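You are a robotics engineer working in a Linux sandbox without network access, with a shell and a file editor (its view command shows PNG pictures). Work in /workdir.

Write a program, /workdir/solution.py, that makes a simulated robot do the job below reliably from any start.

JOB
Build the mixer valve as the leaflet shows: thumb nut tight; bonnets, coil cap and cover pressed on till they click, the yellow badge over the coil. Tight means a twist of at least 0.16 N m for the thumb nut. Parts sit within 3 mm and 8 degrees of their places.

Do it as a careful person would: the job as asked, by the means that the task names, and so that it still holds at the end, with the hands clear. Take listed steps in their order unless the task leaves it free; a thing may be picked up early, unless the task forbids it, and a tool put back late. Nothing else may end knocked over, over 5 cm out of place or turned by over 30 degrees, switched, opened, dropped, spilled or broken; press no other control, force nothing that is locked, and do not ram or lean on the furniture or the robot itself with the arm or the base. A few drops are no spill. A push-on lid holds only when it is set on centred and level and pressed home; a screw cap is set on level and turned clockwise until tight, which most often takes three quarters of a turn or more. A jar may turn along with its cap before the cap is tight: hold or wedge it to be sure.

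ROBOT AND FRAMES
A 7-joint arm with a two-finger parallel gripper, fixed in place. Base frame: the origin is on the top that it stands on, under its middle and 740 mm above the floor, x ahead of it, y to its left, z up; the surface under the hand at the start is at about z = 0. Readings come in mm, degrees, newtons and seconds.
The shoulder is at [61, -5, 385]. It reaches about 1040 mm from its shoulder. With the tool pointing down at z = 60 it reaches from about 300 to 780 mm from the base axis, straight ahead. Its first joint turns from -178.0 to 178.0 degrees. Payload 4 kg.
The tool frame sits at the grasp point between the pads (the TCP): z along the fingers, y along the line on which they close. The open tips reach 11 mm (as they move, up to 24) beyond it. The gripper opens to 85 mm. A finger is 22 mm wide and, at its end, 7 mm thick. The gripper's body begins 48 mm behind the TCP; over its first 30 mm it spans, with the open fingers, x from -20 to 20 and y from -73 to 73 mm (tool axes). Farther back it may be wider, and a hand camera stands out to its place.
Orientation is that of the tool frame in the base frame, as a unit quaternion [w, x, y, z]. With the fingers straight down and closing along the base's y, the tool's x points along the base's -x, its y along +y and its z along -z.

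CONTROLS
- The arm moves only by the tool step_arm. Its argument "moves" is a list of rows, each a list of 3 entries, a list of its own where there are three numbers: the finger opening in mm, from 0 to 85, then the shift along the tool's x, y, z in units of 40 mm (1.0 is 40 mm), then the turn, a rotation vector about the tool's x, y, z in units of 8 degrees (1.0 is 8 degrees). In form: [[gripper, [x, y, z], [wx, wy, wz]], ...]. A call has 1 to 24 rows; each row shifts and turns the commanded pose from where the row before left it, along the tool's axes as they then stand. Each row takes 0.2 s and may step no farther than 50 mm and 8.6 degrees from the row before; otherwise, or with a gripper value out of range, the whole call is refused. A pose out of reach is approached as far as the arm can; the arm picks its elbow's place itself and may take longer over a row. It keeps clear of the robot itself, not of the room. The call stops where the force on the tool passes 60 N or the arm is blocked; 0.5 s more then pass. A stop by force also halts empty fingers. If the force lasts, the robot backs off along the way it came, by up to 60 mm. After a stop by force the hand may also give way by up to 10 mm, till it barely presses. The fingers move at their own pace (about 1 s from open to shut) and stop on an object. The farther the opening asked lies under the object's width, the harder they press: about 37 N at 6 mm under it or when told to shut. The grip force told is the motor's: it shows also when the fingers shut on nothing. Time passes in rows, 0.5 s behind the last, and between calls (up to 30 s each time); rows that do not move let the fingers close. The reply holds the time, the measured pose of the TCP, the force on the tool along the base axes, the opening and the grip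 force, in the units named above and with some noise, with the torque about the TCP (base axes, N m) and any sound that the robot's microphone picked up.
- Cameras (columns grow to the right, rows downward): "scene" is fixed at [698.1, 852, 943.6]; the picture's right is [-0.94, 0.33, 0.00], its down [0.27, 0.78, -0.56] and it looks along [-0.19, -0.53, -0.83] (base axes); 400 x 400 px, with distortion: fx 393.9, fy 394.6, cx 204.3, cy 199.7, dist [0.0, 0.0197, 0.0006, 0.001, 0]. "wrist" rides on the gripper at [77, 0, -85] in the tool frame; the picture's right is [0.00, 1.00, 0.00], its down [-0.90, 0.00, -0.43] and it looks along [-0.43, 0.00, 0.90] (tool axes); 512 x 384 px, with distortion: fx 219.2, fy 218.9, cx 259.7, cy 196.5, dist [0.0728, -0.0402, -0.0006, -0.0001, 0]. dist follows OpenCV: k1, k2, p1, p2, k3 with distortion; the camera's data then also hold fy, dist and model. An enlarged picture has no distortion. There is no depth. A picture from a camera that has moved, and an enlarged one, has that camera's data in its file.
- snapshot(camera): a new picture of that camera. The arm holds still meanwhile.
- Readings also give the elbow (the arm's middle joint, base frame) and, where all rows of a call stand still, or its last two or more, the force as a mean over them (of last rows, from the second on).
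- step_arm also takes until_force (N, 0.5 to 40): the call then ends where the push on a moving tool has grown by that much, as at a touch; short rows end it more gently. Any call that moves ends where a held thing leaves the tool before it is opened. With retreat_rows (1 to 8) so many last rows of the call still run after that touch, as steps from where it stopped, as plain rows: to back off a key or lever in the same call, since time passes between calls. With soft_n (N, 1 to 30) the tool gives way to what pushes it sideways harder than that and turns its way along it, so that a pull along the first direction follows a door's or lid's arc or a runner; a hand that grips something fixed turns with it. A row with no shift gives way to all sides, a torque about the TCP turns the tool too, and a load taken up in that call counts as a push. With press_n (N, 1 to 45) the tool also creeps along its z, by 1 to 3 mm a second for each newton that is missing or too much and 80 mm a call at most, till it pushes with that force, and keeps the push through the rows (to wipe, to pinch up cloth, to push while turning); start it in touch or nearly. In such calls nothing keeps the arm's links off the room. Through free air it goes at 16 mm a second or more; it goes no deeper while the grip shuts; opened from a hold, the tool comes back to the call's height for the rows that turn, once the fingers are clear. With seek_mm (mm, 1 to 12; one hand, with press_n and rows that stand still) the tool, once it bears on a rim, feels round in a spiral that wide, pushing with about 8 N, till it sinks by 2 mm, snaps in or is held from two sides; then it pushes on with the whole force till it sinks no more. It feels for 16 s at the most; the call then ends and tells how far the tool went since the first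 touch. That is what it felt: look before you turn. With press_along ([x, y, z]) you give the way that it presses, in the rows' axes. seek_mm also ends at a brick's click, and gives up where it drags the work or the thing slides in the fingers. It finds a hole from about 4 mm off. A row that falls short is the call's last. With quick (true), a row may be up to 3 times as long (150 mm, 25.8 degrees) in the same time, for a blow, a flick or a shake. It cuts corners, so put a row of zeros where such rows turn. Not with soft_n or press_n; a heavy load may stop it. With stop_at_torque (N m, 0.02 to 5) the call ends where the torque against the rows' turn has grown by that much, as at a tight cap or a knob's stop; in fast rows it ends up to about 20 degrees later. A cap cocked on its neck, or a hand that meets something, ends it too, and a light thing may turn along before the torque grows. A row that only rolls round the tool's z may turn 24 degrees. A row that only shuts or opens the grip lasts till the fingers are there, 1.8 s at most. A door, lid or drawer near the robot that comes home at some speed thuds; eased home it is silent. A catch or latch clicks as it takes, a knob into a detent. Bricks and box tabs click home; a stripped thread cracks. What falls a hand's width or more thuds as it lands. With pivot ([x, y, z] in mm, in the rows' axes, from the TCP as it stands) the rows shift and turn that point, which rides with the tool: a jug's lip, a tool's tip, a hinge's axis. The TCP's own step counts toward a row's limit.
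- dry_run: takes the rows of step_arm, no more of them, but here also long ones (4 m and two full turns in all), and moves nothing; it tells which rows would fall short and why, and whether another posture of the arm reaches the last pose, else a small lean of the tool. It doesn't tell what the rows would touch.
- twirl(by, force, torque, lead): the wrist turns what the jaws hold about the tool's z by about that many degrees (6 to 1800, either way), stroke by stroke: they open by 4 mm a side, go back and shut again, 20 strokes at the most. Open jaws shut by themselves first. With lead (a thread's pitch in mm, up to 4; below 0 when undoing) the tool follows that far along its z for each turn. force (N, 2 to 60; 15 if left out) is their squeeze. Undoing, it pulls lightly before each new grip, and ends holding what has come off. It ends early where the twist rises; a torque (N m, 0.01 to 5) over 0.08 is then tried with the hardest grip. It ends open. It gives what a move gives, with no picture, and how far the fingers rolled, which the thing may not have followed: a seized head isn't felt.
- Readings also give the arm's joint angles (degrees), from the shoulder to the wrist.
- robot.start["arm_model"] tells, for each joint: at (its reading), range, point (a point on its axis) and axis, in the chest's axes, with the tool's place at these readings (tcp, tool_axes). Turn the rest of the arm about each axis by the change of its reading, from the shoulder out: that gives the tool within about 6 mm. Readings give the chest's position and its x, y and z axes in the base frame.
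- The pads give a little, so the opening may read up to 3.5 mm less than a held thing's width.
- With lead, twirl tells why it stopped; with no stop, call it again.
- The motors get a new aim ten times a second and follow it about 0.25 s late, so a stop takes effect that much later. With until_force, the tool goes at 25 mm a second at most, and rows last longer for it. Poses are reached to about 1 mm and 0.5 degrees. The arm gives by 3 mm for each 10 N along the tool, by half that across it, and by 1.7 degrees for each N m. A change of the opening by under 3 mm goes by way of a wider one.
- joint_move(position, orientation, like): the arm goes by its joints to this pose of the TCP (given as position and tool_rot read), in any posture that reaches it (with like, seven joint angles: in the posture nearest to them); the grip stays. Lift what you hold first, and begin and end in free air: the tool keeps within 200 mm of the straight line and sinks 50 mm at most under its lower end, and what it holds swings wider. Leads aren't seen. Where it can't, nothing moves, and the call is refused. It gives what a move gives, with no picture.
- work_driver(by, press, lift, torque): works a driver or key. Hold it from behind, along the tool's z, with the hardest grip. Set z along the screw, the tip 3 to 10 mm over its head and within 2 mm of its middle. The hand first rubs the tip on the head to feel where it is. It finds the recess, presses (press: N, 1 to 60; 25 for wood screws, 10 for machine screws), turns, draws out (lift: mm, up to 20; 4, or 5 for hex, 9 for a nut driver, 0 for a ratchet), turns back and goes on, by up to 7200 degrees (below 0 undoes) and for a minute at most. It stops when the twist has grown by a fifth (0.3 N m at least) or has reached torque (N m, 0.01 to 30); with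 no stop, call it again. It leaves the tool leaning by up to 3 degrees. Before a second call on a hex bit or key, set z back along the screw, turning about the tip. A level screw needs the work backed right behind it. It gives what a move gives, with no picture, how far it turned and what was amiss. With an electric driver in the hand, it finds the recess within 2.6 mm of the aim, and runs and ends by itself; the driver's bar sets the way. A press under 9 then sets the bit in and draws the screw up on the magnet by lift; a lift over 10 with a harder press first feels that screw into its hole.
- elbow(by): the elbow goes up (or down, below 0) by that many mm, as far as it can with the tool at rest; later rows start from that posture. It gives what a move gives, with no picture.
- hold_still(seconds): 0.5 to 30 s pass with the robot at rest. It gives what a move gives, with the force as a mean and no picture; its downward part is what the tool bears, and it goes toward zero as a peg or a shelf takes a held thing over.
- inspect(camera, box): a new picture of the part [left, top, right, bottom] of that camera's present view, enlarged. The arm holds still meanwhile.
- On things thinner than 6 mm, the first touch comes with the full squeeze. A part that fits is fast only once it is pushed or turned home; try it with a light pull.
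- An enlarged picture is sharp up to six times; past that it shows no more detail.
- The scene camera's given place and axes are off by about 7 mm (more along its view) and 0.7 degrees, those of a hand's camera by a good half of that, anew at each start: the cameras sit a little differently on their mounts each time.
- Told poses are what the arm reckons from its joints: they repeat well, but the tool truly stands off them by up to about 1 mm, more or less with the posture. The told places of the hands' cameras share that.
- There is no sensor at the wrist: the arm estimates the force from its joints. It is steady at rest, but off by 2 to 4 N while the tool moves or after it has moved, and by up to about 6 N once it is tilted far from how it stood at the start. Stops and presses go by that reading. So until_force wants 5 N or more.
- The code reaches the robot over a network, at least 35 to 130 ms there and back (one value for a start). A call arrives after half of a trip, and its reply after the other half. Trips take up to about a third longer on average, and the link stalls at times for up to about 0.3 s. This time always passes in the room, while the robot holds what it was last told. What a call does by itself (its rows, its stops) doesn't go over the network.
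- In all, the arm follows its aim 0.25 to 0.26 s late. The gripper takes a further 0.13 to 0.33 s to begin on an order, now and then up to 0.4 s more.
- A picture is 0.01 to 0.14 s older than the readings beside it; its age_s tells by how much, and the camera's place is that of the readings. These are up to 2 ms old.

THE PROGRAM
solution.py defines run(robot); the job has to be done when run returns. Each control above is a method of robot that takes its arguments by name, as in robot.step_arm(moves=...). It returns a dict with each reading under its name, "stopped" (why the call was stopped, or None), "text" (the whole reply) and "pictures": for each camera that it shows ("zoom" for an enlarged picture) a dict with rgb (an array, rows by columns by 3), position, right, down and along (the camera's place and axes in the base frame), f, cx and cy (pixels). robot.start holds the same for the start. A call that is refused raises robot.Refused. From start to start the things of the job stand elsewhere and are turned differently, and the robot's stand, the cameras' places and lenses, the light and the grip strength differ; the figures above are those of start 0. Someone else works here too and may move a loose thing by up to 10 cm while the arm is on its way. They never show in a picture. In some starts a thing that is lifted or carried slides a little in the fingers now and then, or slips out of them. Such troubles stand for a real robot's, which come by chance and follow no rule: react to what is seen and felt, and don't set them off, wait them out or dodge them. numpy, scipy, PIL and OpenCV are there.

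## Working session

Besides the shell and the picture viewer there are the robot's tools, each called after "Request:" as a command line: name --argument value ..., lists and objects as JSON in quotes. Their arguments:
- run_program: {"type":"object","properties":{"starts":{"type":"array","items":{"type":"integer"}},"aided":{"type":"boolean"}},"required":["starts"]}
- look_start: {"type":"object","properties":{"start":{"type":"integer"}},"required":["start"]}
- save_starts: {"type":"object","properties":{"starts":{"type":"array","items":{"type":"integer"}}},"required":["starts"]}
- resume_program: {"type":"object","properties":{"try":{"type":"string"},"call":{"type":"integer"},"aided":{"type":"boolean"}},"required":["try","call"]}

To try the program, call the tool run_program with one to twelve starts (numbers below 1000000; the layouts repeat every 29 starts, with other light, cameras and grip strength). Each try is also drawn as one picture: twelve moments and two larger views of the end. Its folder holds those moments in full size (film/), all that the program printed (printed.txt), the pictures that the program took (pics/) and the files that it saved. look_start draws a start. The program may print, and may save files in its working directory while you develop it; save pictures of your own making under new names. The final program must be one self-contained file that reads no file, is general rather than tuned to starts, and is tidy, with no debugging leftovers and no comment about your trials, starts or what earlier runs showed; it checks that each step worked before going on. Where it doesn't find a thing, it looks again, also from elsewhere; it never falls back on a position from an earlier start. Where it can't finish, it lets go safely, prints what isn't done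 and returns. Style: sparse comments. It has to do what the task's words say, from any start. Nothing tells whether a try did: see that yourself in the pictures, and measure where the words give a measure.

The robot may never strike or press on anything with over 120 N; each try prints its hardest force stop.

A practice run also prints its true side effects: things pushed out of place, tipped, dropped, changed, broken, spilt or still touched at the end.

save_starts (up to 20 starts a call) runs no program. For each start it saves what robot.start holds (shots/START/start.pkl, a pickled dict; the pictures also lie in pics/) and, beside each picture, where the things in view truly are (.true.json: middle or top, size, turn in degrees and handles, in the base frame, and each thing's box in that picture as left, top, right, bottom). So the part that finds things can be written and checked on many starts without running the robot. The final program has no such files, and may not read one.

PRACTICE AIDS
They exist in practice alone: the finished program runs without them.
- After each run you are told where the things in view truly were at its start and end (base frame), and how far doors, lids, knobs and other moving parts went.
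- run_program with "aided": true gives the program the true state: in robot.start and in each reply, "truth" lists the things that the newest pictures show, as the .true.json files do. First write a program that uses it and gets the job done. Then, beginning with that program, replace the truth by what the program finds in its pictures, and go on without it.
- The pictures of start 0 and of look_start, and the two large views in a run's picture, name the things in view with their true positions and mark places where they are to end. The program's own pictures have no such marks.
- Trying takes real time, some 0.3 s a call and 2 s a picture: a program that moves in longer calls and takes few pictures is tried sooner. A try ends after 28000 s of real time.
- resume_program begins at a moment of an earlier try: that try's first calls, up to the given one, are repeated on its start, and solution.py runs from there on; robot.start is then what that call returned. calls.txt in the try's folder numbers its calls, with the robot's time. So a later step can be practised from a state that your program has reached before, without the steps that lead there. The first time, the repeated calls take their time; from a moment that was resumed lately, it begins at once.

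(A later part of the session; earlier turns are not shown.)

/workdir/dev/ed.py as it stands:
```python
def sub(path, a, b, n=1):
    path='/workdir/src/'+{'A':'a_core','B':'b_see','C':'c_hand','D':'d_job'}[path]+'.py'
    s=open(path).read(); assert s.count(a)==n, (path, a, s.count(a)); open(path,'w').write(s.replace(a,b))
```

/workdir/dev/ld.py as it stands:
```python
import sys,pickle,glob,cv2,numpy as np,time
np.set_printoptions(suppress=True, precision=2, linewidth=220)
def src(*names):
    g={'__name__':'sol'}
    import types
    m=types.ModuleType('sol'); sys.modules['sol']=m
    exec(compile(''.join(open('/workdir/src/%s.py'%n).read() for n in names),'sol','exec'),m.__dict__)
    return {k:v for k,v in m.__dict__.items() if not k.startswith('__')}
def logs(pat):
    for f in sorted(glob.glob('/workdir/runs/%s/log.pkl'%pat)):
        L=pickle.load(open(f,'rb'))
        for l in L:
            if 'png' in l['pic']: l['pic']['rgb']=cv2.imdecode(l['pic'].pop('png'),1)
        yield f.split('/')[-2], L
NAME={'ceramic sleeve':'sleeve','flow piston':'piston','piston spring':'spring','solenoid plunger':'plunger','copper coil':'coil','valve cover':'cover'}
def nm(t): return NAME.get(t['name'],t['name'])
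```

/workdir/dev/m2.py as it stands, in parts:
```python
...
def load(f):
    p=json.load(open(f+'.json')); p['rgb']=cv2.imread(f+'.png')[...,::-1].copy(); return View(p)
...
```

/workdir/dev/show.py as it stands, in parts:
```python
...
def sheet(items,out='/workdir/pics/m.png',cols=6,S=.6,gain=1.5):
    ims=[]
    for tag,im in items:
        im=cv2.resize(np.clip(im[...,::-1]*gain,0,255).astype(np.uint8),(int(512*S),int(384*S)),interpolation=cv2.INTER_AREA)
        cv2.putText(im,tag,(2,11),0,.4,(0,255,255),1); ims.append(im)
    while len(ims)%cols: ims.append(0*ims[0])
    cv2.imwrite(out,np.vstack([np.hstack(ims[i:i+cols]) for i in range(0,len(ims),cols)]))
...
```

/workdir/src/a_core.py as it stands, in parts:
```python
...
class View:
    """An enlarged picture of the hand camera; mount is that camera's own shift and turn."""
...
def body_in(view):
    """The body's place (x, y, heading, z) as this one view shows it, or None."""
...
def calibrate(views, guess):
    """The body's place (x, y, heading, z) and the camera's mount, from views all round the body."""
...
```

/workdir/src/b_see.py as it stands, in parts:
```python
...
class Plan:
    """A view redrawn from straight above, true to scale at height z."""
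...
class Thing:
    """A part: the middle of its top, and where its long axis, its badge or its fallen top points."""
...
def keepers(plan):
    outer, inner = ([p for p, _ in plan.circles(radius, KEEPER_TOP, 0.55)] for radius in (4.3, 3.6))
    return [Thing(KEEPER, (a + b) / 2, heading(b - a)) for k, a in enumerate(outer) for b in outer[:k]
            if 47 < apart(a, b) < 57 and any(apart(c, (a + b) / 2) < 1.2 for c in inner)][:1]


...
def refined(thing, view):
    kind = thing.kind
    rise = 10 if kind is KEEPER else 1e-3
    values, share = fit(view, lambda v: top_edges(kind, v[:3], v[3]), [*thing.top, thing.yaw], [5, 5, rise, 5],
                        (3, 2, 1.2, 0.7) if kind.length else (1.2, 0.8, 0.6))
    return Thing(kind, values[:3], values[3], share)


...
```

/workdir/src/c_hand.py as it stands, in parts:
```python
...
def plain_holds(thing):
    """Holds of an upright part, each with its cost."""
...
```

Request:
run_program --starts '[116,117,118,119,120,121,122,123,124,125,126,127]'

```text
start 116: the program ran to its end; ended at 672 s after 352 calls; force stops 0; side effects: none; picture: runs/027_start116/film.png
truly, at the start (base frame, mm): ceramic sleeve middle [510.0, 251.0, 16.0], turned -171.0 degrees; flow piston middle [349.0, 158.0, 11.0], turned -171.0 degrees; piston spring middle [351.0, 206.0, 10.0], turned -100.0 degrees; ceramic sleeve middle [482.0, 43.0, 16.0], turned -143.0 degrees; flow piston middle [411.0, 164.0, 11.0], turned -106.0 degrees; piston spring middle [370.0, 31.0, 10.0], turned -141.0 degrees; keeper strip middle [723.0, 286.0, 16.0], turned -130.0 degrees; solenoid plunger middle [594.0, 409.0, 19.0], turned -170.0 degrees; copper coil middle [588.0, 473.0, 14.0], turned -160.0 degrees;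 blue bonnet middle [302.0, 175.0, 16.0], turned -114.0 degrees; red bonnet middle [374.0, -72.0, 16.0], turned -113.0 degrees; thumb nut middle [540.0, 392.0, 8.0], turned -117.0 degrees; valve cover middle [849.0, 430.0, 41.0], turned -144.0 degrees
truly, at the end (base frame, mm): valve cover middle [576.0, 202.0, 107.0], turned -135.0 degrees; leaflet middle [798.0, 119.0, 133.0], turned -130.0 degrees; keeper rest middle [723.0, 286.0, 7.0], turned -130.0 degrees
spring: it has moved
The mixer valve is built.

start 117: the program ran to its end; ended at 655 s after 342 calls; force stops 0; side effects: none; picture: runs/027_start117/film.png
truly, at the start (base frame, mm): ceramic sleeve middle [475.0, 247.0, 16.0], turned -108.0 degrees; flow piston middle [389.0, 238.0, 11.0], turned -140.0 degrees; piston spring middle [376.0, 79.0, 10.0], turned -157.0 degrees; ceramic sleeve middle [480.0, 118.0, 16.0], turned -119.0 degrees; flow piston middle [351.0, 129.0, 11.0], turned -139.0 degrees; piston spring middle [428.0, 48.0, 10.0], turned -111.0 degrees; keeper strip middle [726.0, 293.0, 16.0], turned -136.0 degrees; solenoid plunger middle [576.0, 433.0, 19.0], turned -154.0 degrees; copper coil middle [601.0, 390.0, 14.0], turned -113.0 degrees; blue bonnet middle [398.0, 138.0, 16.0], turned -149.0 degrees; red bonnet middle [395.0, -68.0, 16.0], turned -124.0 degrees; thumb nut middle [626.0, 317.0, 8.0], turned -135.0 degrees; coil cap middle [641.0, 525.0, 8.0], turned -104.0 degrees; valve cover middle [808.0, 407.0, 41.0], turned -137.0 degrees; leaflet middle [753.0, 103.0, 133.0], turned -137.0 degrees
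truly, at the end (base frame, mm): valve cover middle [576.0, 202.0, 107.0], turned -135.0 degrees; leaflet middle [753.0, 103.0, 133.0], turned -137.0 degrees; keeper rest middle [726.0, 293.0, 7.0], turned -135.0 degrees
The mixer valve is built.

start 118: the program ran to its end; ended at 646 s after 341 calls; force stops 0; side effects: none; picture: runs/027_start118/film.png
truly, at the start (base frame, mm): ceramic sleeve middle [465.0, 202.0, 16.0], turned -124.0 degrees; flow piston middle [561.0, 101.0, 11.0], turned -140.0 degrees; piston spring middle [351.0, 96.0, 10.0], turned -122.0 degrees; ceramic sleeve middle [536.0, 72.0, 16.0], turned -97.0 degrees; flow piston middle [400.0, 127.0, 11.0], turned -171.0 degrees; piston spring middle [474.0, 4.0, 10.0], turned -142.0 degrees; keeper strip middle [733.0, 276.0, 16.0], turned -135.0 degrees; solenoid plunger middle [674.0, 387.0, 19.0], turned -159.0 degrees; copper coil middle [597.0, 430.0, 14.0], turned -122.0 degrees; blue bonnet middle [297.0, 184.0, 16.0], turned -119.0 degrees; red bonnet middle [502.0, -72.0, 16.0], turned -126.0 degrees; thumb nut middle [525.0, 281.0, 8.0], turned -156.0 degrees; coil cap middle [766.0, 471.0, 8.0], turned -169.0 degrees; valve cover middle [867.0, 357.0, 41.0], turned -145.0 degrees; keeper rest middle [733.0, 276.0, 7.0], turned -135.0 degrees
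truly, at the end (base frame, mm): valve cover middle [576.0, 202.0, 107.0], turned -135.0 degrees; leaflet middle [830.0, 68.0, 133.0], turned -140.0 degrees; keeper rest middle [736.0, 273.0, 7.0], turned -135.0 degrees
The mixer valve is built.

start 119: the program ran to its end; ended at 803 s after 409 calls; force stops 0; side effects: none; picture: runs/027_start119/film.png
truly, at the start (base frame, mm): ceramic sleeve middle [465.0, -336.0, 16.0], turned -173.0 degrees; flow piston middle [403.0, -86.0, 11.0], turned 163.0 degrees; piston spring middle [354.0, -284.0, 10.0], turned -151.0 degrees; ceramic sleeve middle [479.0, -185.0, 16.0], turned 144.0 degrees; flow piston middle [433.0, -153.0, 11.0], turned 170.0 degrees; piston spring middle [286.0, -337.0, 10.0], turned 171.0 degrees; keeper strip middle [662.0, -347.0, 16.0], turned 178.0 degrees; solenoid plunger middle [680.0, -135.0, 19.0], turned -178.0 degrees; copper coil middle [769.0, -109.0, 14.0], turned 156.0 degrees; blue bonnet middle [346.0, -115.0, 16.0], turned 157.0 degrees; red bonnet middle [368.0, -357.0, 16.0], turned 180.0 degrees; thumb nut middle [686.0, -259.0, 8.0], turned -150.0 degrees; coil cap middle [911.0, -197.0, 8.0], turned 166.0 degrees; valve cover middle [860.0, -328.0, 41.0], turned -174.0 degrees
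truly, at the end (base frame, mm): valve cover middle [550.0, -265.0, 107.0], turned -180.0 degrees; keeper rest middle [662.0, -347.0, 7.0], turned 178.0 degrees; leaflet middle [653.0, -493.0, 133.0], turned 178.0 degrees
spring: stopped in row 11: the held thing left the tool; the commanded pose is now the measured one
coil: stopped in row 10: the held thing left the tool; the commanded pose is now the measured one
The mixer valve is built.

start 120: the program ran to its end; ended at 697 s after 356 calls; force stops 0; side effects: none; picture: runs/027_start120/film.png
truly, at the start (base frame, mm): ceramic sleeve middle [428.0, 186.0, 16.0], turned -138.0 degrees; flow piston middle [468.0, 196.0, 11.0], turned -148.0 degrees; piston spring middle [377.0, 247.0, 10.0], turned -112.0 degrees; ceramic sleeve middle [559.0, 110.0, 16.0], turned -159.0 degrees; flow piston middle [469.0, 55.0, 11.0], turned -109.0 degrees; piston spring middle [366.0, 113.0, 10.0], turned -123.0 degrees; keeper strip middle [710.0, 307.0, 16.0], turned -135.0 degrees; solenoid plunger middle [575.0, 348.0, 19.0], turned -128.0 degrees; copper coil middle [564.0, 429.0, 14.0], turned -125.0 degrees; blue bonnet middle [299.0, 27.0, 16.0], turned -139.0 degrees; red bonnet middle [408.0, 140.0, 16.0], turned -118.0 degrees; thumb nut middle [520.0, 300.0, 8.0], turned -153.0 degrees; coil cap middle [696.0, 509.0, 8.0], turned -149.0 degrees; valve cover middle [869.0, 424.0, 41.0], turned -104.0 degrees; leaflet middle [763.0, 50.0, 133.0], turned -116.0 degrees
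truly, at the end (base frame, mm): valve cover middle [576.0, 202.0, 107.0], turned -135.0 degrees; leaflet middle [763.0, 50.0, 133.0], turned -116.0 degrees; keeper rest middle [710.0, 307.0, 7.0], turned -135.0 degrees
The mixer valve is built.

start 121: the program ran to its end; ended at 705 s after 373 calls; force stops 0; side effects: none; picture: runs/027_start121/film.png
truly, at the start (base frame, mm): ceramic sleeve middle [389.0, 150.0, 16.0], turned -114.0 degrees; flow piston middle [372.0, 99.0, 11.0], turned -150.0 degrees; piston spring middle [437.0, -58.0, 10.0], turned -103.0 degrees; ceramic sleeve middle [563.0, 57.0, 16.0], turned -123.0 degrees; flow piston middle [446.0, 197.0, 11.0], turned -139.0 degrees; piston spring middle [429.0, 137.0, 10.0], turned -134.0 degrees; keeper strip middle [742.0, 204.0, 16.0], turned -135.0 degrees; solenoid plunger middle [520.0, 360.0, 19.0], turned -104.0 degrees; copper coil middle [580.0, 483.0, 14.0], turned -101.0 degrees; blue bonnet middle [301.0, 173.0, 16.0], turned -114.0 degrees; red bonnet middle [453.0, 61.0, 16.0], turned -107.0 degrees; thumb nut middle [693.0, 257.0, 8.0], turned -104.0 degrees; coil cap middle [694.0, 468.0, 8.0], turned -114.0 degrees; valve cover middle [853.0, 383.0, 41.0], turned -117.0 degrees; leaflet middle [763.0, 24.0, 133.0], turned -136.0 degrees
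truly, at the end (base frame, mm): valve cover middle [576.0, 202.0, 107.0], turned -135.0 degrees; leaflet middle [763.0, 24.0, 133.0], turned -136.0 degrees; keeper rest middle [742.0, 204.0, 7.0], turned -134.0 degrees
piston: it has moved
The mixer valve is built.

start 122: the program ran to its end; ended at 664 s after 344 calls; force stops 0; side effects: none; picture: runs/027_start122/film.png
truly, at the start (base frame, mm): ceramic sleeve middle [472.0, 258.0, 16.0], turned -111.0 degrees; flow piston middle [400.0, 100.0, 11.0], turned -123.0 degrees; piston spring middle [375.0, 209.0, 10.0], turned -165.0 degrees; ceramic sleeve middle [429.0, 157.0, 16.0], turned -108.0 degrees; flow piston middle [454.0, 195.0, 11.0], turned -144.0 degrees; piston spring middle [420.0, -30.0, 10.0], turned -130.0 degrees; keeper strip middle [711.0, 306.0, 16.0], turned -158.0 degrees; solenoid plunger middle [574.0, 382.0, 19.0], turned -114.0 degrees; copper coil middle [597.0, 463.0, 14.0], turned -119.0 degrees; blue bonnet middle [279.0, 103.0, 16.0], turned -144.0 degrees; red bonnet middle [340.0, -11.0, 16.0], turned -99.0 degrees; thumb nut middle [596.0, 302.0, 8.0], turned -150.0 degrees; coil cap middle [764.0, 482.0, 8.0], turned -155.0 degrees; valve cover middle [865.0, 428.0, 41.0], turned -117.0 degrees; leaflet middle [702.0, -18.0, 133.0], turned -148.0 degrees
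truly, at the end (base frame, mm): valve cover middle [576.0, 202.0, 107.0], turned -135.0 degrees; leaflet middle [702.0, -18.0, 133.0], turned -148.0 degrees; keeper rest middle [711.0, 305.0, 7.0], turned -158.0 degrees
The mixer valve is built.

start 123: the program ran to its end; ended at 681 s after 359 calls; force stops 0; side effects: none; picture: runs/027_start123/film.png
truly, at the start (base frame, mm): ceramic sleeve middle [477.0, 219.0, 16.0], turned -157.0 degrees; flow piston middle [424.0, 254.0, 11.0], turned -141.0 degrees; piston spring middle [478.0, 81.0, 10.0], turned -110.0 degrees; ceramic sleeve middle [442.0, 110.0, 16.0], turned -145.0 degrees; flow piston middle [413.0, 74.0, 11.0], turned -165.0 degrees; piston spring middle [385.0, 153.0, 10.0], turned -146.0 degrees; keeper strip middle [707.0, 301.0, 16.0], turned -146.0 degrees; solenoid plunger middle [717.0, 392.0, 19.0], turned -128.0 degrees; copper coil middle [611.0, 470.0, 14.0], turned -156.0 degrees; blue bonnet middle [356.0, 111.0, 16.0], turned -125.0 degrees; red bonnet middle [422.0, -99.0, 16.0], turned -112.0 degrees; thumb nut middle [671.0, 210.0, 8.0], turned -149.0 degrees; coil cap middle [679.0, 506.0, 8.0], turned -97.0 degrees; valve cover middle [841.0, 382.0, 41.0], turned -151.0 degrees
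truly, at the end (base frame, mm): valve cover middle [576.0, 202.0, 107.0], turned -135.0 degrees; leaflet middle [797.0, 105.0, 133.0], turned -135.0 degrees; keeper rest middle [707.0, 301.0, 7.0], turned -146.0 degrees
The mixer valve is built.

start 124: the program ran to its end; ended at 677 s after 342 calls; force stops 0; side effects: none; picture: runs/027_start124/film.png
truly, at the start (base frame, mm): ceramic sleeve middle [543.0, 214.0, 16.0], turned -146.0 degrees; flow piston middle [276.0, 173.0, 11.0], turned -169.0 degrees; piston spring middle [344.0, 194.0, 10.0], turned -175.0 degrees; ceramic sleeve middle [419.0, 200.0, 16.0], turned -124.0 degrees; flow piston middle [444.0, 121.0, 11.0], turned -103.0 degrees; piston spring middle [371.0, 120.0, 10.0], turned -133.0 degrees; keeper strip middle [639.0, 390.0, 16.0], turned -121.0 degrees; solenoid plunger middle [613.0, 305.0, 19.0], turned -104.0 degrees; copper coil middle [525.0, 495.0, 14.0], turned -141.0 degrees; blue bonnet middle [385.0, 43.0, 16.0], turned -171.0 degrees; red bonnet middle [454.0, 53.0, 16.0], turned -159.0 degrees; thumb nut middle [522.0, 401.0, 8.0], turned -131.0 degrees; coil cap middle [613.0, 548.0, 8.0], turned -113.0 degrees; valve cover middle [783.0, 376.0, 41.0], turned -133.0 degrees; leaflet middle [754.0, 109.0, 133.0], turned -131.0 degrees
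truly, at the end (base frame, mm): valve cover middle [506.0, 272.0, 107.0], turned -135.0 degrees; leaflet middle [754.0, 109.0, 133.0], turned -131.0 degrees; keeper rest middle [639.0, 390.0, 7.0], turned -121.0 degrees
The mixer valve is built.

start 125: the program ran to its end; ended at 456 s after 312 calls; force stops 0; side effects: none; picture: runs/027_start125/film.png
truly, at the start (base frame, mm): ceramic sleeve middle [434.0, 298.0, 16.0], turned -153.0 degrees; flow piston middle [370.0, 110.0, 11.0], turned -124.0 degrees; piston spring middle [392.0, 230.0, 10.0], turned -119.0 degrees; ceramic sleeve middle [637.0, 99.0, 16.0], turned -143.0 degrees; flow piston middle [518.0, -34.0, 11.0], turned -146.0 degrees; piston spring middle [451.0, -55.0, 10.0], turned -147.0 degrees; keeper strip middle [689.0, 206.0, 16.0], turned -119.0 degrees; solenoid plunger middle [747.0, 307.0, 19.0], turned -117.0 degrees; copper coil middle [649.0, 444.0, 14.0], turned -123.0 degrees; blue bonnet middle [310.0, 143.0, 16.0], turned -141.0 degrees; red bonnet middle [375.0, -82.0, 16.0], turned -104.0 degrees; thumb nut middle [504.0, 312.0, 8.0], turned -159.0 degrees; coil cap middle [587.0, 473.0, 8.0], turned -99.0 degrees; valve cover middle [904.0, 353.0, 41.0], turned -127.0 degrees
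truly, at the end (base frame, mm): keeper strip middle [610.0, 347.0, 2.0], turned -150.0 degrees; solenoid plunger middle [747.0, 307.0, 19.0], turned -117.0 degrees; copper coil middle [649.0, 444.0, 14.0], turned -123.0 degrees; blue bonnet middle [578.0, 203.0, 110.0], turned -126.0 degrees; red bonnet middle [540.0, 165.0, 110.0], turned -45.0 degrees; thumb nut middle [504.0, 312.0, 8.0], turned -159.0 degrees; coil cap middle [587.0, 473.0, 8.0], turned -99.0 degrees; valve cover middle [904.0, 353.0, 41.0], turned -127.0 degrees
spring: the grip missed it
keeper strip: it is out of reach
keeper strip: it is out of reach
keeper strip: it is out of reach
keeper strip: it is out of reach
keeper strip: it is out of reach
keeper strip: it is out of reach
keeper strip: it is out of reach
keeper strip: it is out of reach
keeper strip: it is out of reach
keeper strip: it is out of reach
Stopped: the keeper strip could not be fitted. Not done: keeper strip, thumb nut, plunger, coil, coil cap, cover

start 126: the program ran to its end; ended at 662 s after 343 calls; force stops 0; side effects: none; picture: runs/027_start126/film.png
truly, at the start (base frame, mm): ceramic sleeve middle [433.0, 293.0, 16.0], turned -159.0 degrees; piston spring middle [333.0, 65.0, 10.0], turned -113.0 degrees; ceramic sleeve middle [460.0, 210.0, 16.0], turned -160.0 degrees; flow piston middle [355.0, 132.0, 11.0], turned -128.0 degrees; piston spring middle [416.0, 150.0, 10.0], turned -99.0 degrees; keeper strip middle [719.0, 335.0, 16.0], turned -125.0 degrees; solenoid plunger middle [525.0, 409.0, 19.0], turned -166.0 degrees; copper coil middle [667.0, 487.0, 14.0], turned -164.0 degrees; blue bonnet middle [346.0, 180.0, 16.0], turned -119.0 degrees; red bonnet middle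 [392.0, -34.0, 16.0], turned -138.0 degrees; thumb nut middle [521.0, 335.0, 8.0], turned -138.0 degrees; coil cap middle [594.0, 461.0, 8.0], turned -149.0 degrees; valve cover middle [848.0, 408.0, 41.0], turned -132.0 degrees
truly, at the end (base frame, mm): valve cover middle [576.0, 202.0, 107.0], turned -135.0 degrees; leaflet middle [705.0, -38.0, 133.0], turned -115.0 degrees; keeper rest middle [718.0, 335.0, 7.0], turned -125.0 degrees
The mixer valve is built.

start 127: the program ran to its end; ended at 850 s after 472 calls; force stops 0; side effects: none; picture: runs/027_start127/film.png
truly, at the start (base frame, mm): ceramic sleeve middle [527.0, -335.0, 16.0], turned -167.0 degrees; flow piston middle [358.0, -124.0, 11.0], turned -151.0 degrees; piston spring middle [288.0, -327.0, 10.0], turned 174.0 degrees; ceramic sleeve middle [416.0, -190.0, 16.0], turned -156.0 degrees; flow piston middle [418.0, -334.0, 11.0], turned 179.0 degrees; piston spring middle [268.0, -192.0, 10.0], turned 166.0 degrees; keeper strip middle [725.0, -275.0, 16.0], turned 174.0 degrees; solenoid plunger middle [799.0, -257.0, 19.0], turned 142.0 degrees; copper coil middle [709.0, -120.0, 14.0], turned 145.0 degrees; blue bonnet middle [365.0, -307.0, 16.0], turned 170.0 degrees; red bonnet middle [214.0, -347.0, 16.0], turned -147.0 degrees; thumb nut middle [598.0, -74.0, 8.0], turned -149.0 degrees; coil cap middle [823.0, -124.0, 8.0], turned -142.0 degrees; valve cover middle [890.0, -369.0, 41.0], turned 148.0 degrees
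truly, at the end (base frame, mm): valve cover middle [550.0, -265.0, 107.0], turned 180.0 degrees; leaflet middle [525.0, -492.0, 133.0], turned -176.0 degrees; keeper rest middle [725.0, -274.0, 7.0], turned 174.0 degrees
piston: the grip missed it
red bonnet: stopped in row 10: the held thing left the tool; the commanded pose is now the measured one
red bonnet: stopped in row 7: the held thing left the tool; the commanded pose is now the measured one
The mixer valve is built.
```

```bash
cd /workdir/runs/027_start125; ls . pics | head -20; ls pics | wc -l; sed -n 215,262p calls.txt | cut -c1-170
```

```text
.:
calls.txt
film
film.png
pics
printed.txt
solution.py

pics:
000_scene.json
000_scene.png
000_wrist.json
000_wrist.png
005_zoom.json
005_zoom.png
006_zoom.json
006_zoom.png
008_zoom.json
008_zoom.png
011_zoom.json
118
215 305.4 s inspect
216 305.7 s dry_run
217 308.9 s step_arm
218 309.0 s inspect
219 309.8 s dry_run
220 309.9 s dry_run
221 312.6 s step_arm
222 312.8 s inspect
223 314.1 s step_arm
224 315.8 s step_arm
225 316.8 s step_arm
226 318.2 s step_arm
227 319.4 s step_arm
228 319.7 s dry_run
229 323.5 s step_arm
230 326.8 s step_arm
231 328.2 s step_arm
232 329.6 s step_arm
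233 329.7 s dry_run
234 332.4 s step_arm
235 332.4 s inspect
236 333.0 s dry_run
237 337.2 s step_arm
238 338.2 s joint_move
239 339.6 s step_arm
240 340.8 s step_arm
241 340.9 s dry_run
242 345.3 s step_arm
243 345.4 s inspect
244 345.9 s dry_run
245 350.1 s step_arm
246 351.1 s joint_move
247 352.6 s step_arm
248 353.8 s step_arm
249 353.9 s dry_run
250 358.3 s step_arm
251 358.4 s inspect
252 358.9 s dry_run
253 363.1 s step_arm
254 364.1 s joint_move
255 365.8 s step_arm
256 366.9 s step_arm
257 367.1 s dry_run
258 371.5 s step_arm
259 371.6 s inspect
260 372.1 s dry_run
261 376.3 s step_arm
262 377.4 s joint_move
```

View /workdir/runs/027_start125/film.png

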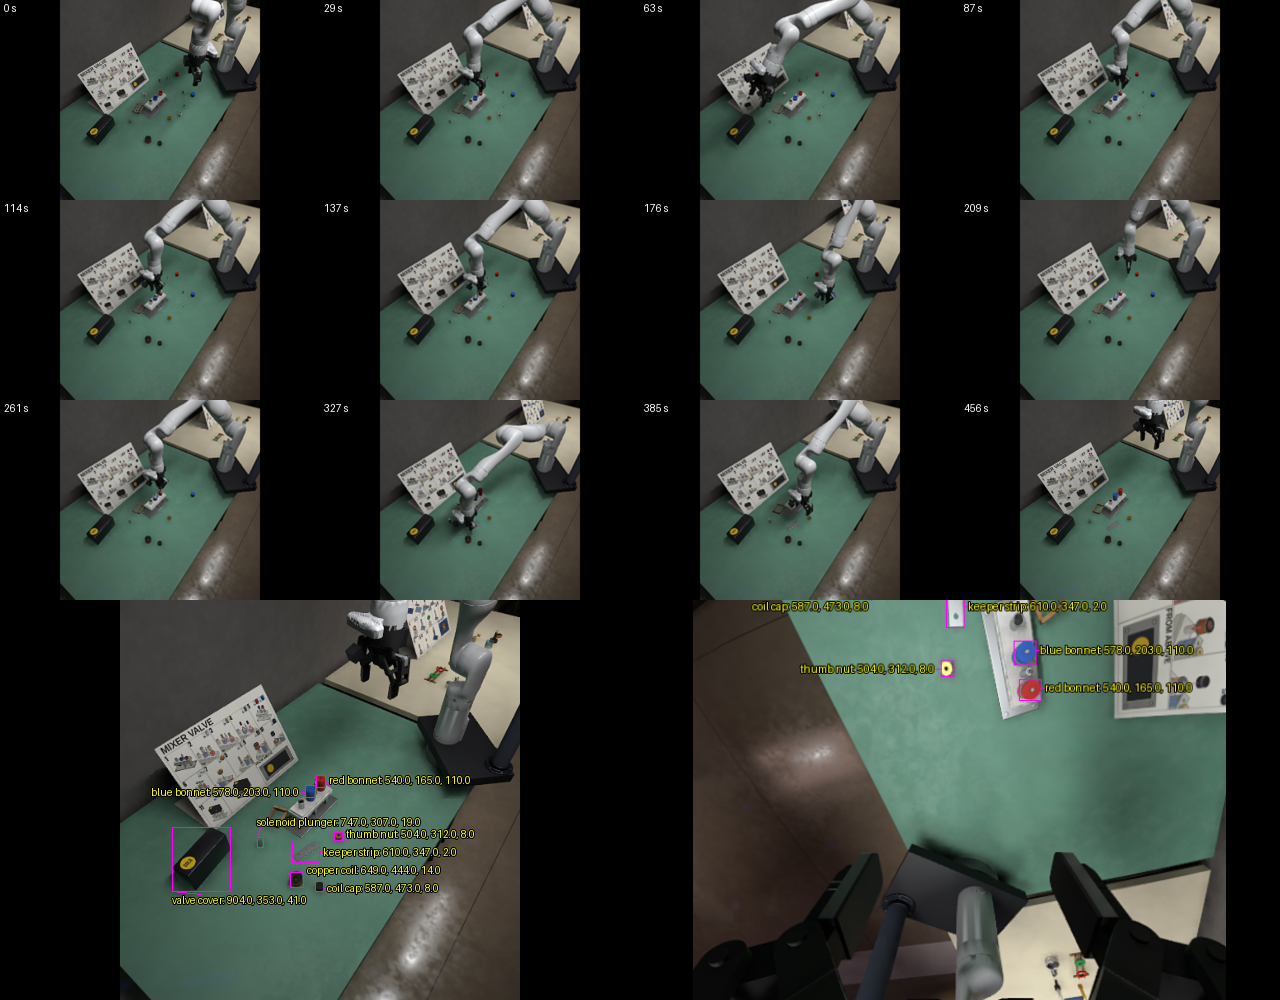

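```bash
cd /workdir/dev; ls ../runs/027_start125/pics | grep png | tr '\n' ' '; cat ../runs/027_start125/pics/235_zoom.json | head -c 700; cat > t18.py <<'E'
from ld import *
import json,os
globals().update(src('a_core','b_see','c_hand'))
D='/workdir/runs/027_start125/pics/'
def pic(n):
    j=json.load(open(D+n+'.json')); j['rgb']=cv2.imread(D+n+'.png')[...,::-1].copy(); return j
names=sorted(f[:-4] for f in os.listdir(D) if f.endswith('zoom.png'))
rough=body_in(View(pic(names[1]),np.zeros(6)))
vals=calibrate([View(pic(n),np.zeros(6)) for n in names[2:10]],rough); print(vals)
for n in names:
    if int(n[:3])>=215:
        v=View(pic(n),vals[4:])
        for k in keepers(Plan(v,25)):
            e=refined(k,v); print(n,e.top,round(e.score,2),len(list(plain_holds(e))))
E
echo; python t18.py
```

```text
000_scene.png 000_wrist.png 005_zoom.png 006_zoom.png 008_zoom.png 011_zoom.png 013_zoom.png 015_zoom.png 018_zoom.png 020_zoom.png 023_zoom.png 025_zoom.png 029_zoom.png 030_zoom.png 033_zoom.png 034_zoom.png 038_zoom.png 039_zoom.png 042_zoom.png 043_zoom.png 048_zoom.png 052_zoom.png 068_zoom.png 072_zoom.png 076_zoom.png 092_zoom.png 096_zoom.png 100_zoom.png 115_zoom.png 119_zoom.png 123_zoom.png 138_zoom.png 141_zoom.png 146_zoom.png 160_zoom.png 164_zoom.png 168_zoom.png 177_zoom.png 180_zoom.png 185_zoom.png 200_zoom.png 204_zoom.png 208_zoom.png 223_zoom.png 227_zoom.png 231_zoom.png 246_zoom.png 250_zoom.png 254_zoom.png 268_zoom.png 277_zoom.png 285_zoom.png 294_zoom.png 303_zoom.png 311_zoom.png 320_zoom.png 328_zoom.png 337_zoom.png 345_zoom.png 
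[578.44 203.6   44.94  -0.95  -1.27  -3.     4.37  -0.1    0.     0.43]
250_zoom [689.96 207.01  16.01] 0.94 126
254_zoom [689.81 206.92  16.2 ] 0.94 126
268_zoom [611.23 348.33   1.72] 0.83 0
277_zoom [611.8  348.45   1.71] 0.86 0
285_zoom [611.18 348.32   1.55] 0.86 0
294_zoom [611.24 348.36   1.85] 0.85 0
303_zoom [611.34 348.47   1.79] 0.89 0
311_zoom [611.01 348.2    1.86] 0.86 0
320_zoom [611.16 348.2    1.74] 0.83 0
328_zoom [611.1  348.36   1.48] 0.85 0
337_zoom [611.45 348.55   1.71] 0.86 0
345_zoom [611.11 348.59   1.75] 0.89 0cat: ../runs/027_start125/pics/235_zoom.json: No such file or directory
```

```bash
cd /workdir/dev; python - <<'E'
from ed import sub
sub('B','''    return Thing(kind, values[:3], values[3], share)''','''    return Thing(kind, np.array([*values[:2], max(values[2], kind.height)]), values[3], share)''')
E
python t18.py | tail -4; python - <<'E'
import cv2,os,show
items=[]
for run,lo,hi in ('027_start125',160,186),('027_start127',92,150):
    D='/workdir/runs/%s/pics/'%run
    for f in sorted(os.listdir(D)):
        if f.endswith('zoom.png') and lo<=int(f[:3])<=hi: items.append((run[-3:]+' '+f[:3],cv2.imread(D+f)[...,::-1]))
show.sheet(items[:18],cols=6,S=.55,gain=1.2)
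E
```

```text
320_zoom [611.16 348.2    3.  ] 0.83 14
328_zoom [611.1  348.36   3.  ] 0.85 14
337_zoom [611.45 348.55   3.  ] 0.86 14
345_zoom [611.11 348.59   3.  ] 0.89 14
```

View /workdir/pics/m.png

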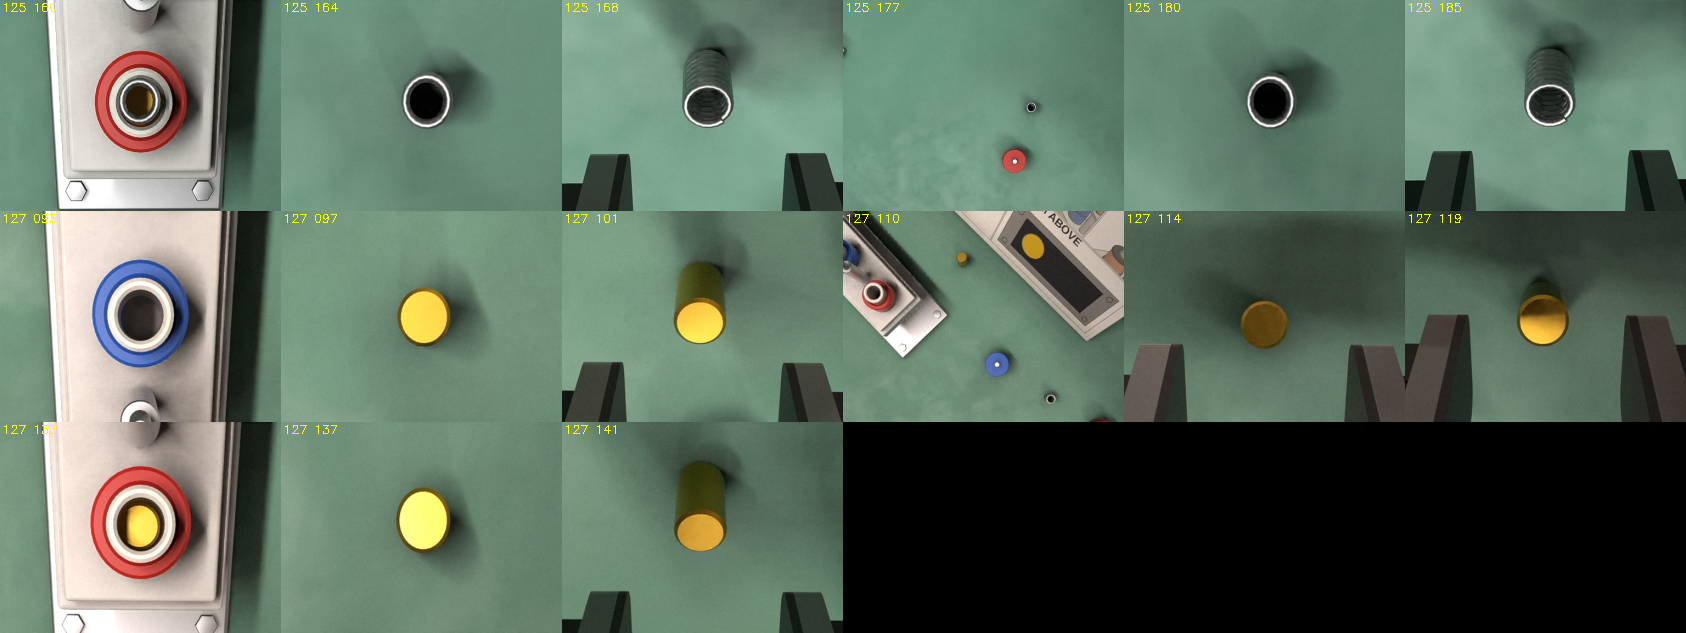

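```bash
cd /workdir; ./mk; cp solution.py dev/final_2.py; diff dev/final_1.py solution.py
```

```text
619c619
<     return Thing(kind, values[:3], values[3], share)
---
>     return Thing(kind, np.array([*values[:2], max(values[2], kind.height)]), values[3], share)
```

Request:
run_program --starts '[154,183,128,129,130,131,132,133,134,135,136,137]'

```text
start 154: the program ran to its end; ended at 721 s after 388 calls; force stops 0; side effects: none; picture: runs/028_start154/film.png
truly, at the start (base frame, mm): ceramic sleeve middle [434.0, 298.0, 16.0], turned -153.0 degrees; flow piston middle [370.0, 110.0, 11.0], turned -124.0 degrees; piston spring middle [392.0, 230.0, 10.0], turned -119.0 degrees; ceramic sleeve middle [637.0, 99.0, 16.0], turned -143.0 degrees; flow piston middle [518.0, -34.0, 11.0], turned -146.0 degrees; piston spring middle [451.0, -55.0, 10.0], turned -147.0 degrees; keeper strip middle [689.0, 206.0, 16.0], turned -119.0 degrees; solenoid plunger middle [747.0, 307.0, 19.0], turned -117.0 degrees; copper coil middle [649.0, 444.0, 14.0], turned -123.0 degrees; blue bonnet middle [310.0, 143.0, 16.0], turned -141.0 degrees; red bonnet middle [375.0, -82.0, 16.0], turned -104.0 degrees; thumb nut middle [504.0, 312.0, 8.0], turned -159.0 degrees; coil cap middle [587.0, 473.0, 8.0], turned -99.0 degrees; valve cover middle [904.0, 353.0, 41.0], turned -127.0 degrees; leaflet middle [810.0, 24.0, 133.0], turned -136.0 degrees; keeper rest middle [689.0, 206.0, 7.0], turned -119.0 degrees
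truly, at the end (base frame, mm): valve cover middle [576.0, 202.0, 107.0], turned -135.0 degrees; keeper rest middle [694.0, 205.0, 7.0], turned -120.0 degrees; leaflet middle [810.0, 24.0, 133.0], turned -136.0 degrees
sleeve: it has moved
coil: it slipped out of the fingers
The mixer valve is built.

start 183: the program ran to its end; ended at 715 s after 362 calls; force stops 0; side effects: none; picture: runs/028_start183/film.png
truly, at the start (base frame, mm): ceramic sleeve middle [434.0, 298.0, 16.0], turned -153.0 degrees; flow piston middle [370.0, 110.0, 11.0], turned -124.0 degrees; piston spring middle [392.0, 230.0, 10.0], turned -119.0 degrees; ceramic sleeve middle [637.0, 99.0, 16.0], turned -143.0 degrees; flow piston middle [518.0, -34.0, 11.0], turned -146.0 degrees; piston spring middle [451.0, -55.0, 10.0], turned -147.0 degrees; keeper strip middle [689.0, 206.0, 16.0], turned -119.0 degrees; solenoid plunger middle [747.0, 307.0, 19.0], turned -117.0 degrees; copper coil middle [649.0, 444.0, 14.0], turned -123.0 degrees; blue bonnet middle [310.0, 143.0, 16.0], turned -141.0 degrees; red bonnet middle [375.0, -82.0, 16.0], turned -104.0 degrees; thumb nut middle [504.0, 312.0, 8.0], turned -159.0 degrees; coil cap middle [587.0, 473.0, 8.0], turned -99.0 degrees; valve cover middle [904.0, 353.0, 41.0], turned -127.0 degrees
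truly, at the end (base frame, mm): valve cover middle [576.0, 202.0, 107.0], turned -135.0 degrees; keeper rest middle [691.0, 207.0, 7.0], turned -119.0 degrees; leaflet middle [810.0, 24.0, 133.0], turned -136.0 degrees
The mixer valve is built.

start 128: the program ran to its end; ended at 667 s after 343 calls; force stops 0; side effects: none; picture: runs/028_start128/film.png
truly, at the start (base frame, mm): ceramic sleeve middle [412.0, 255.0, 16.0], turned -146.0 degrees; flow piston middle [369.0, 112.0, 11.0], turned -126.0 degrees; piston spring middle [446.0, 101.0, 10.0], turned -161.0 degrees; ceramic sleeve middle [484.0, 275.0, 16.0], turned -105.0 degrees; flow piston middle [420.0, 210.0, 11.0], turned -132.0 degrees; piston spring middle [399.0, 77.0, 10.0], turned -102.0 degrees; keeper strip middle [737.0, 285.0, 16.0], turned -128.0 degrees; solenoid plunger middle [624.0, 356.0, 19.0], turned -150.0 degrees; copper coil middle [555.0, 401.0, 14.0], turned -114.0 degrees; blue bonnet middle [470.0, 67.0, 16.0], turned -129.0 degrees; red bonnet middle [385.0, -34.0, 16.0], turned -121.0 degrees; coil cap middle [688.0, 495.0, 8.0], turned -130.0 degrees; valve cover middle [847.0, 419.0, 41.0], turned -111.0 degrees
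truly, at the end (base frame, mm): valve cover middle [576.0, 202.0, 107.0], turned -135.0 degrees; leaflet middle [798.0, 116.0, 133.0], turned -133.0 degrees; keeper rest middle [736.0, 285.0, 7.0], turned -128.0 degrees
The mixer valve is built.

start 129: the program ran to its end; ended at 668 s after 342 calls; force stops 0; side effects: none; picture: runs/028_start129/film.png
truly, at the start (base frame, mm): ceramic sleeve middle [504.0, 35.0, 16.0], turned -106.0 degrees; flow piston middle [401.0, 195.0, 11.0], turned -111.0 degrees; piston spring middle [493.0, 78.0, 10.0], turned -106.0 degrees; ceramic sleeve middle [441.0, 175.0, 16.0], turned -97.0 degrees; flow piston middle [528.0, 95.0, 11.0], turned -165.0 degrees; piston spring middle [328.0, 125.0, 10.0], turned -110.0 degrees; keeper strip middle [729.0, 281.0, 16.0], turned -130.0 degrees; solenoid plunger middle [685.0, 329.0, 19.0], turned -97.0 degrees; copper coil middle [555.0, 409.0, 14.0], turned -168.0 degrees; blue bonnet middle [297.0, 55.0, 16.0], turned -163.0 degrees; red bonnet middle [482.0, -13.0, 16.0], turned -137.0 degrees; thumb nut middle [600.0, 311.0, 8.0], turned -149.0 degrees; coil cap middle [781.0, 476.0, 8.0], turned -137.0 degrees; valve cover middle [842.0, 400.0, 41.0], turned -121.0 degrees
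truly, at the end (base frame, mm): valve cover middle [576.0, 202.0, 107.0], turned -135.0 degrees; leaflet middle [827.0, 124.0, 133.0], turned -128.0 degrees; keeper rest middle [730.0, 281.0, 7.0], turned -130.0 degrees
The mixer valve is built.

start 130: the program ran to its end; ended at 757 s after 390 calls; force stops 0; side effects: none; picture: runs/028_start130/film.png
truly, at the start (base frame, mm): ceramic sleeve middle [434.0, 139.0, 16.0], turned -165.0 degrees; flow piston middle [412.0, 232.0, 11.0], turned -158.0 degrees; piston spring middle [433.0, -39.0, 10.0], turned -102.0 degrees; ceramic sleeve middle [507.0, 61.0, 16.0], turned -122.0 degrees; flow piston middle [538.0, 86.0, 11.0], turned -160.0 degrees; piston spring middle [505.0, -49.0, 10.0], turned -153.0 degrees; keeper strip middle [758.0, 227.0, 16.0], turned -168.0 degrees; solenoid plunger middle [627.0, 302.0, 19.0], turned -164.0 degrees; copper coil middle [648.0, 499.0, 14.0], turned -102.0 degrees; blue bonnet middle [479.0, -9.0, 16.0], turned -125.0 degrees; red bonnet middle [351.0, -59.0, 16.0], turned -103.0 degrees; thumb nut middle [672.0, 325.0, 8.0], turned -135.0 degrees; coil cap middle [723.0, 414.0, 8.0], turned -130.0 degrees; valve cover middle [834.0, 381.0, 41.0], turned -138.0 degrees
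truly, at the end (base frame, mm): valve cover middle [576.0, 202.0, 107.0], turned -135.0 degrees; keeper rest middle [757.0, 229.0, 7.0], turned -169.0 degrees; leaflet middle [860.0, 96.0, 133.0], turned -133.0 degrees
piston: the grip missed it
The mixer valve is built.

start 131: the program ran to its end; ended at 674 s after 356 calls; force stops 0; side effects: none; picture: runs/028_start131/film.png
truly, at the start (base frame, mm): ceramic sleeve middle [458.0, 195.0, 16.0], turned -134.0 degrees; flow piston middle [434.0, 80.0, 11.0], turned -164.0 degrees; piston spring middle [449.0, -34.0, 10.0], turned -138.0 degrees; ceramic sleeve middle [514.0, 243.0, 16.0], turned -142.0 degrees; flow piston middle [549.0, 103.0, 11.0], turned -163.0 degrees; piston spring middle [486.0, 8.0, 10.0], turned -150.0 degrees; keeper strip middle [721.0, 285.0, 16.0], turned -147.0 degrees; solenoid plunger middle [571.0, 333.0, 19.0], turned -161.0 degrees; copper coil middle [713.0, 424.0, 14.0], turned -165.0 degrees; blue bonnet middle [364.0, 129.0, 16.0], turned -148.0 degrees; red bonnet middle [268.0, 48.0, 16.0], turned -169.0 degrees; thumb nut middle [613.0, 371.0, 8.0], turned -161.0 degrees; coil cap middle [624.0, 441.0, 8.0], turned -140.0 degrees; valve cover middle [825.0, 408.0, 41.0], turned -142.0 degrees; leaflet middle [727.0, 15.0, 133.0], turned -123.0 degrees
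truly, at the end (base frame, mm): valve cover middle [576.0, 202.0, 107.0], turned -135.0 degrees; leaflet middle [727.0, 15.0, 133.0], turned -123.0 degrees; keeper rest middle [721.0, 285.0, 7.0], turned -147.0 degrees
piston: it has moved
The mixer valve is built.

start 132: the program ran to its end; ended at 689 s after 351 calls; force stops 0; side effects: none; picture: runs/028_start132/film.png
truly, at the start (base frame, mm): ceramic sleeve middle [405.0, 264.0, 16.0], turned -169.0 degrees; flow piston middle [381.0, 148.0, 11.0], turned -110.0 degrees; piston spring middle [346.0, 178.0, 10.0], turned -113.0 degrees; ceramic sleeve middle [474.0, 128.0, 16.0], turned -130.0 degrees; flow piston middle [455.0, 192.0, 11.0], turned -130.0 degrees; piston spring middle [361.0, 10.0, 10.0], turned -99.0 degrees; keeper strip middle [694.0, 317.0, 16.0], turned -125.0 degrees; solenoid plunger middle [527.0, 363.0, 19.0], turned -118.0 degrees; copper coil middle [606.0, 499.0, 14.0], turned -125.0 degrees; blue bonnet middle [452.0, 39.0, 16.0], turned -115.0 degrees; red bonnet middle [510.0, -36.0, 16.0], turned -105.0 degrees; thumb nut middle [578.0, 352.0, 8.0], turned -147.0 degrees; coil cap middle [707.0, 545.0, 8.0], turned -116.0 degrees; valve cover middle [849.0, 397.0, 41.0], turned -130.0 degrees
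truly, at the end (base frame, mm): valve cover middle [576.0, 202.0, 107.0], turned -135.0 degrees; leaflet middle [787.0, 112.0, 133.0], turned -136.0 degrees; keeper rest middle [693.0, 317.0, 7.0], turned -125.0 degrees
sleeve: it has moved
The mixer valve is built.

start 133: the program ran to its end; ended at 763 s after 410 calls; force stops 0; side effects: none; picture: runs/028_start133/film.png
truly, at the start (base frame, mm): ceramic sleeve middle [522.0, 243.0, 16.0], turned -165.0 degrees; flow piston middle [414.0, 245.0, 11.0], turned -131.0 degrees; piston spring middle [410.0, -27.0, 10.0], turned -102.0 degrees; ceramic sleeve middle [399.0, 168.0, 16.0], turned -130.0 degrees; flow piston middle [447.0, 40.0, 11.0], turned -110.0 degrees; piston spring middle [394.0, 65.0, 10.0], turned -106.0 degrees; keeper strip middle [686.0, 314.0, 16.0], turned -135.0 degrees; solenoid plunger middle [666.0, 220.0, 19.0], turned -157.0 degrees; copper coil middle [718.0, 434.0, 14.0], turned -137.0 degrees; blue bonnet middle [346.0, 144.0, 16.0], turned -156.0 degrees; red bonnet middle [303.0, -8.0, 16.0], turned -98.0 degrees; thumb nut middle [520.0, 346.0, 8.0], turned -110.0 degrees; coil cap middle [756.0, 478.0, 8.0], turned -139.0 degrees; valve cover middle [828.0, 397.0, 41.0], turned -149.0 degrees
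truly, at the end (base frame, mm): valve cover middle [576.0, 202.0, 107.0], turned -135.0 degrees; leaflet middle [724.0, 27.0, 133.0], turned -118.0 degrees; keeper rest middle [686.0, 314.0, 7.0], turned -135.0 degrees
red bonnet: stopped in row 14: the held thing left the tool; the commanded pose is now the measured one
coil: it slipped out of the fingers
coil: it does not go on
The mixer valve is built.

start 134: the program ran to its end; ended at 678 s after 358 calls; force stops 0; side effects: none; picture: runs/028_start134/film.png
truly, at the start (base frame, mm): ceramic sleeve middle [462.0, 146.0, 16.0], turned -153.0 degrees; flow piston middle [407.0, 144.0, 11.0], turned -161.0 degrees; piston spring middle [308.0, 86.0, 10.0], turned -164.0 degrees; ceramic sleeve middle [330.0, -2.0, 16.0], turned 148.0 degrees; flow piston middle [313.0, 50.0, 11.0], turned 158.0 degrees; piston spring middle [366.0, -58.0, 10.0], turned 148.0 degrees; keeper strip middle [671.0, -47.0, 16.0], turned 150.0 degrees; solenoid plunger middle [663.0, 18.0, 19.0], turned 170.0 degrees; copper coil middle [764.0, 45.0, 14.0], turned 164.0 degrees; blue bonnet middle [247.0, 162.0, 16.0], turned 160.0 degrees; red bonnet middle [200.0, -80.0, 16.0], turned -158.0 degrees; thumb nut middle [550.0, 80.0, 8.0], turned 158.0 degrees; coil cap middle [876.0, 32.0, 8.0], turned -147.0 degrees; valve cover middle [823.0, -143.0, 41.0], turned 151.0 degrees
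truly, at the end (base frame, mm): valve cover middle [500.0, -15.0, 107.0], turned -180.0 degrees; leaflet middle [459.0, -313.0, 133.0], turned 174.0 degrees; keeper rest middle [671.0, -48.0, 7.0], turned 150.0 degrees
sleeve: the grip missed it
The mixer valve is built.

start 135: the program ran to its end; ended at 692 s after 357 calls; force stops 0; side effects: none; picture: runs/028_start135/film.png
truly, at the start (base frame, mm): ceramic sleeve middle [507.0, 232.0, 16.0], turned -123.0 degrees; flow piston middle [424.0, 215.0, 11.0], turned -154.0 degrees; piston spring middle [441.0, 158.0, 10.0], turned -132.0 degrees; ceramic sleeve middle [467.0, 96.0, 16.0], turned -159.0 degrees; flow piston middle [417.0, 107.0, 11.0], turned -112.0 degrees; piston spring middle [386.0, -22.0, 10.0], turned -143.0 degrees; keeper strip middle [726.0, 314.0, 16.0], turned -115.0 degrees; solenoid plunger middle [707.0, 402.0, 19.0], turned -171.0 degrees; copper coil middle [570.0, 440.0, 14.0], turned -127.0 degrees; blue bonnet middle [334.0, 91.0, 16.0], turned -97.0 degrees; red bonnet middle [381.0, 134.0, 16.0], turned -111.0 degrees; thumb nut middle [624.0, 318.0, 8.0], turned -121.0 degrees; coil cap middle [678.0, 371.0, 8.0], turned -161.0 degrees; valve cover middle [865.0, 434.0, 41.0], turned -104.0 degrees; leaflet middle [633.0, -27.0, 133.0], turned -124.0 degrees
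truly, at the end (base frame, mm): valve cover middle [576.0, 202.0, 107.0], turned -135.0 degrees; leaflet middle [633.0, -27.0, 133.0], turned -124.0 degrees; keeper rest middle [729.0, 312.0, 7.0], turned -115.0 degrees
The mixer valve is built.

start 136: the program ran to its end; ended at 729 s after 360 calls; force stops 0; side effects: none; picture: runs/028_start136/film.png
truly, at the start (base frame, mm): ceramic sleeve middle [420.0, 256.0, 16.0], turned -169.0 degrees; flow piston middle [375.0, 200.0, 11.0], turned -115.0 degrees; piston spring middle [386.0, -11.0, 10.0], turned -173.0 degrees; ceramic sleeve middle [529.0, 224.0, 16.0], turned -156.0 degrees; flow piston middle [546.0, 104.0, 11.0], turned -157.0 degrees; piston spring middle [351.0, 122.0, 10.0], turned -151.0 degrees; keeper strip middle [710.0, 298.0, 16.0], turned -126.0 degrees; solenoid plunger middle [581.0, 457.0, 19.0], turned -169.0 degrees; copper coil middle [618.0, 409.0, 14.0], turned -106.0 degrees; blue bonnet middle [317.0, 80.0, 16.0], turned -161.0 degrees; red bonnet middle [459.0, -121.0, 16.0], turned -158.0 degrees; thumb nut middle [605.0, 329.0, 8.0], turned -125.0 degrees; coil cap middle [652.0, 526.0, 8.0], turned -170.0 degrees; valve cover middle [873.0, 409.0, 41.0], turned -116.0 degrees
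truly, at the end (base frame, mm): valve cover middle [576.0, 202.0, 107.0], turned -135.0 degrees; leaflet middle [658.0, 32.0, 133.0], turned -137.0 degrees; keeper rest middle [710.0, 298.0, 7.0], turned -126.0 degrees
The mixer valve is built.

start 137: the program ran to its end; ended at 547 s after 379 calls; force stops 0; side effects: none; picture: runs/028_start137/film.png
truly, at the start (base frame, mm): ceramic sleeve middle [431.0, 212.0, 16.0], turned -166.0 degrees; flow piston middle [564.0, 112.0, 11.0], turned -157.0 degrees; piston spring middle [340.0, 167.0, 10.0], turned -151.0 degrees; ceramic sleeve middle [511.0, 103.0, 16.0], turned -136.0 degrees; flow piston middle [366.0, 129.0, 11.0], turned -122.0 degrees; piston spring middle [387.0, 96.0, 10.0], turned -102.0 degrees; keeper strip middle [556.0, 303.0, 16.0], turned -129.0 degrees; solenoid plunger middle [643.0, 421.0, 19.0], turned -164.0 degrees; copper coil middle [589.0, 404.0, 14.0], turned -150.0 degrees; blue bonnet middle [321.0, 53.0, 16.0], turned -120.0 degrees; red bonnet middle [337.0, -20.0, 16.0], turned -146.0 degrees; thumb nut middle [701.0, 231.0, 8.0], turned -139.0 degrees; coil cap middle [721.0, 448.0, 8.0], turned -107.0 degrees; valve cover middle [882.0, 323.0, 41.0], turned -148.0 degrees; keeper rest middle [556.0, 303.0, 7.0], turned -129.0 degrees
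truly, at the end (base frame, mm): keeper strip middle [521.0, 311.0, 8.0], turned 143.0 degrees; solenoid plunger middle [643.0, 421.0, 19.0], turned -164.0 degrees; copper coil middle [589.0, 404.0, 14.0], turned -150.0 degrees; blue bonnet middle [578.0, 203.0, 110.0], turned -87.0 degrees; red bonnet middle [540.0, 165.0, 110.0], turned -97.0 degrees; coil cap middle [721.0, 448.0, 8.0], turned -107.0 degrees; valve cover middle [882.0, 323.0, 41.0], turned -148.0 degrees; keeper rest middle [537.0, 316.0, 7.0], turned -126.0 degrees; leaflet middle [724.0, 0.0, 133.0], turned -151.0 degrees
keeper strip: stopped in row 11: the held thing left the tool; the commanded pose is now the measured one
keeper strip: the grip missed it
keeper strip: the grip missed it
keeper strip: it slipped out of the fingers
keeper strip: the grip missed it
keeper strip: the grip missed it
keeper strip: the grip missed it
keeper strip: the grip missed it
keeper strip: the grip missed it
keeper strip: the grip missed it
Stopped: the keeper strip could not be fitted. Not done: keeper strip, thumb nut, plunger, coil, coil cap, cover
```

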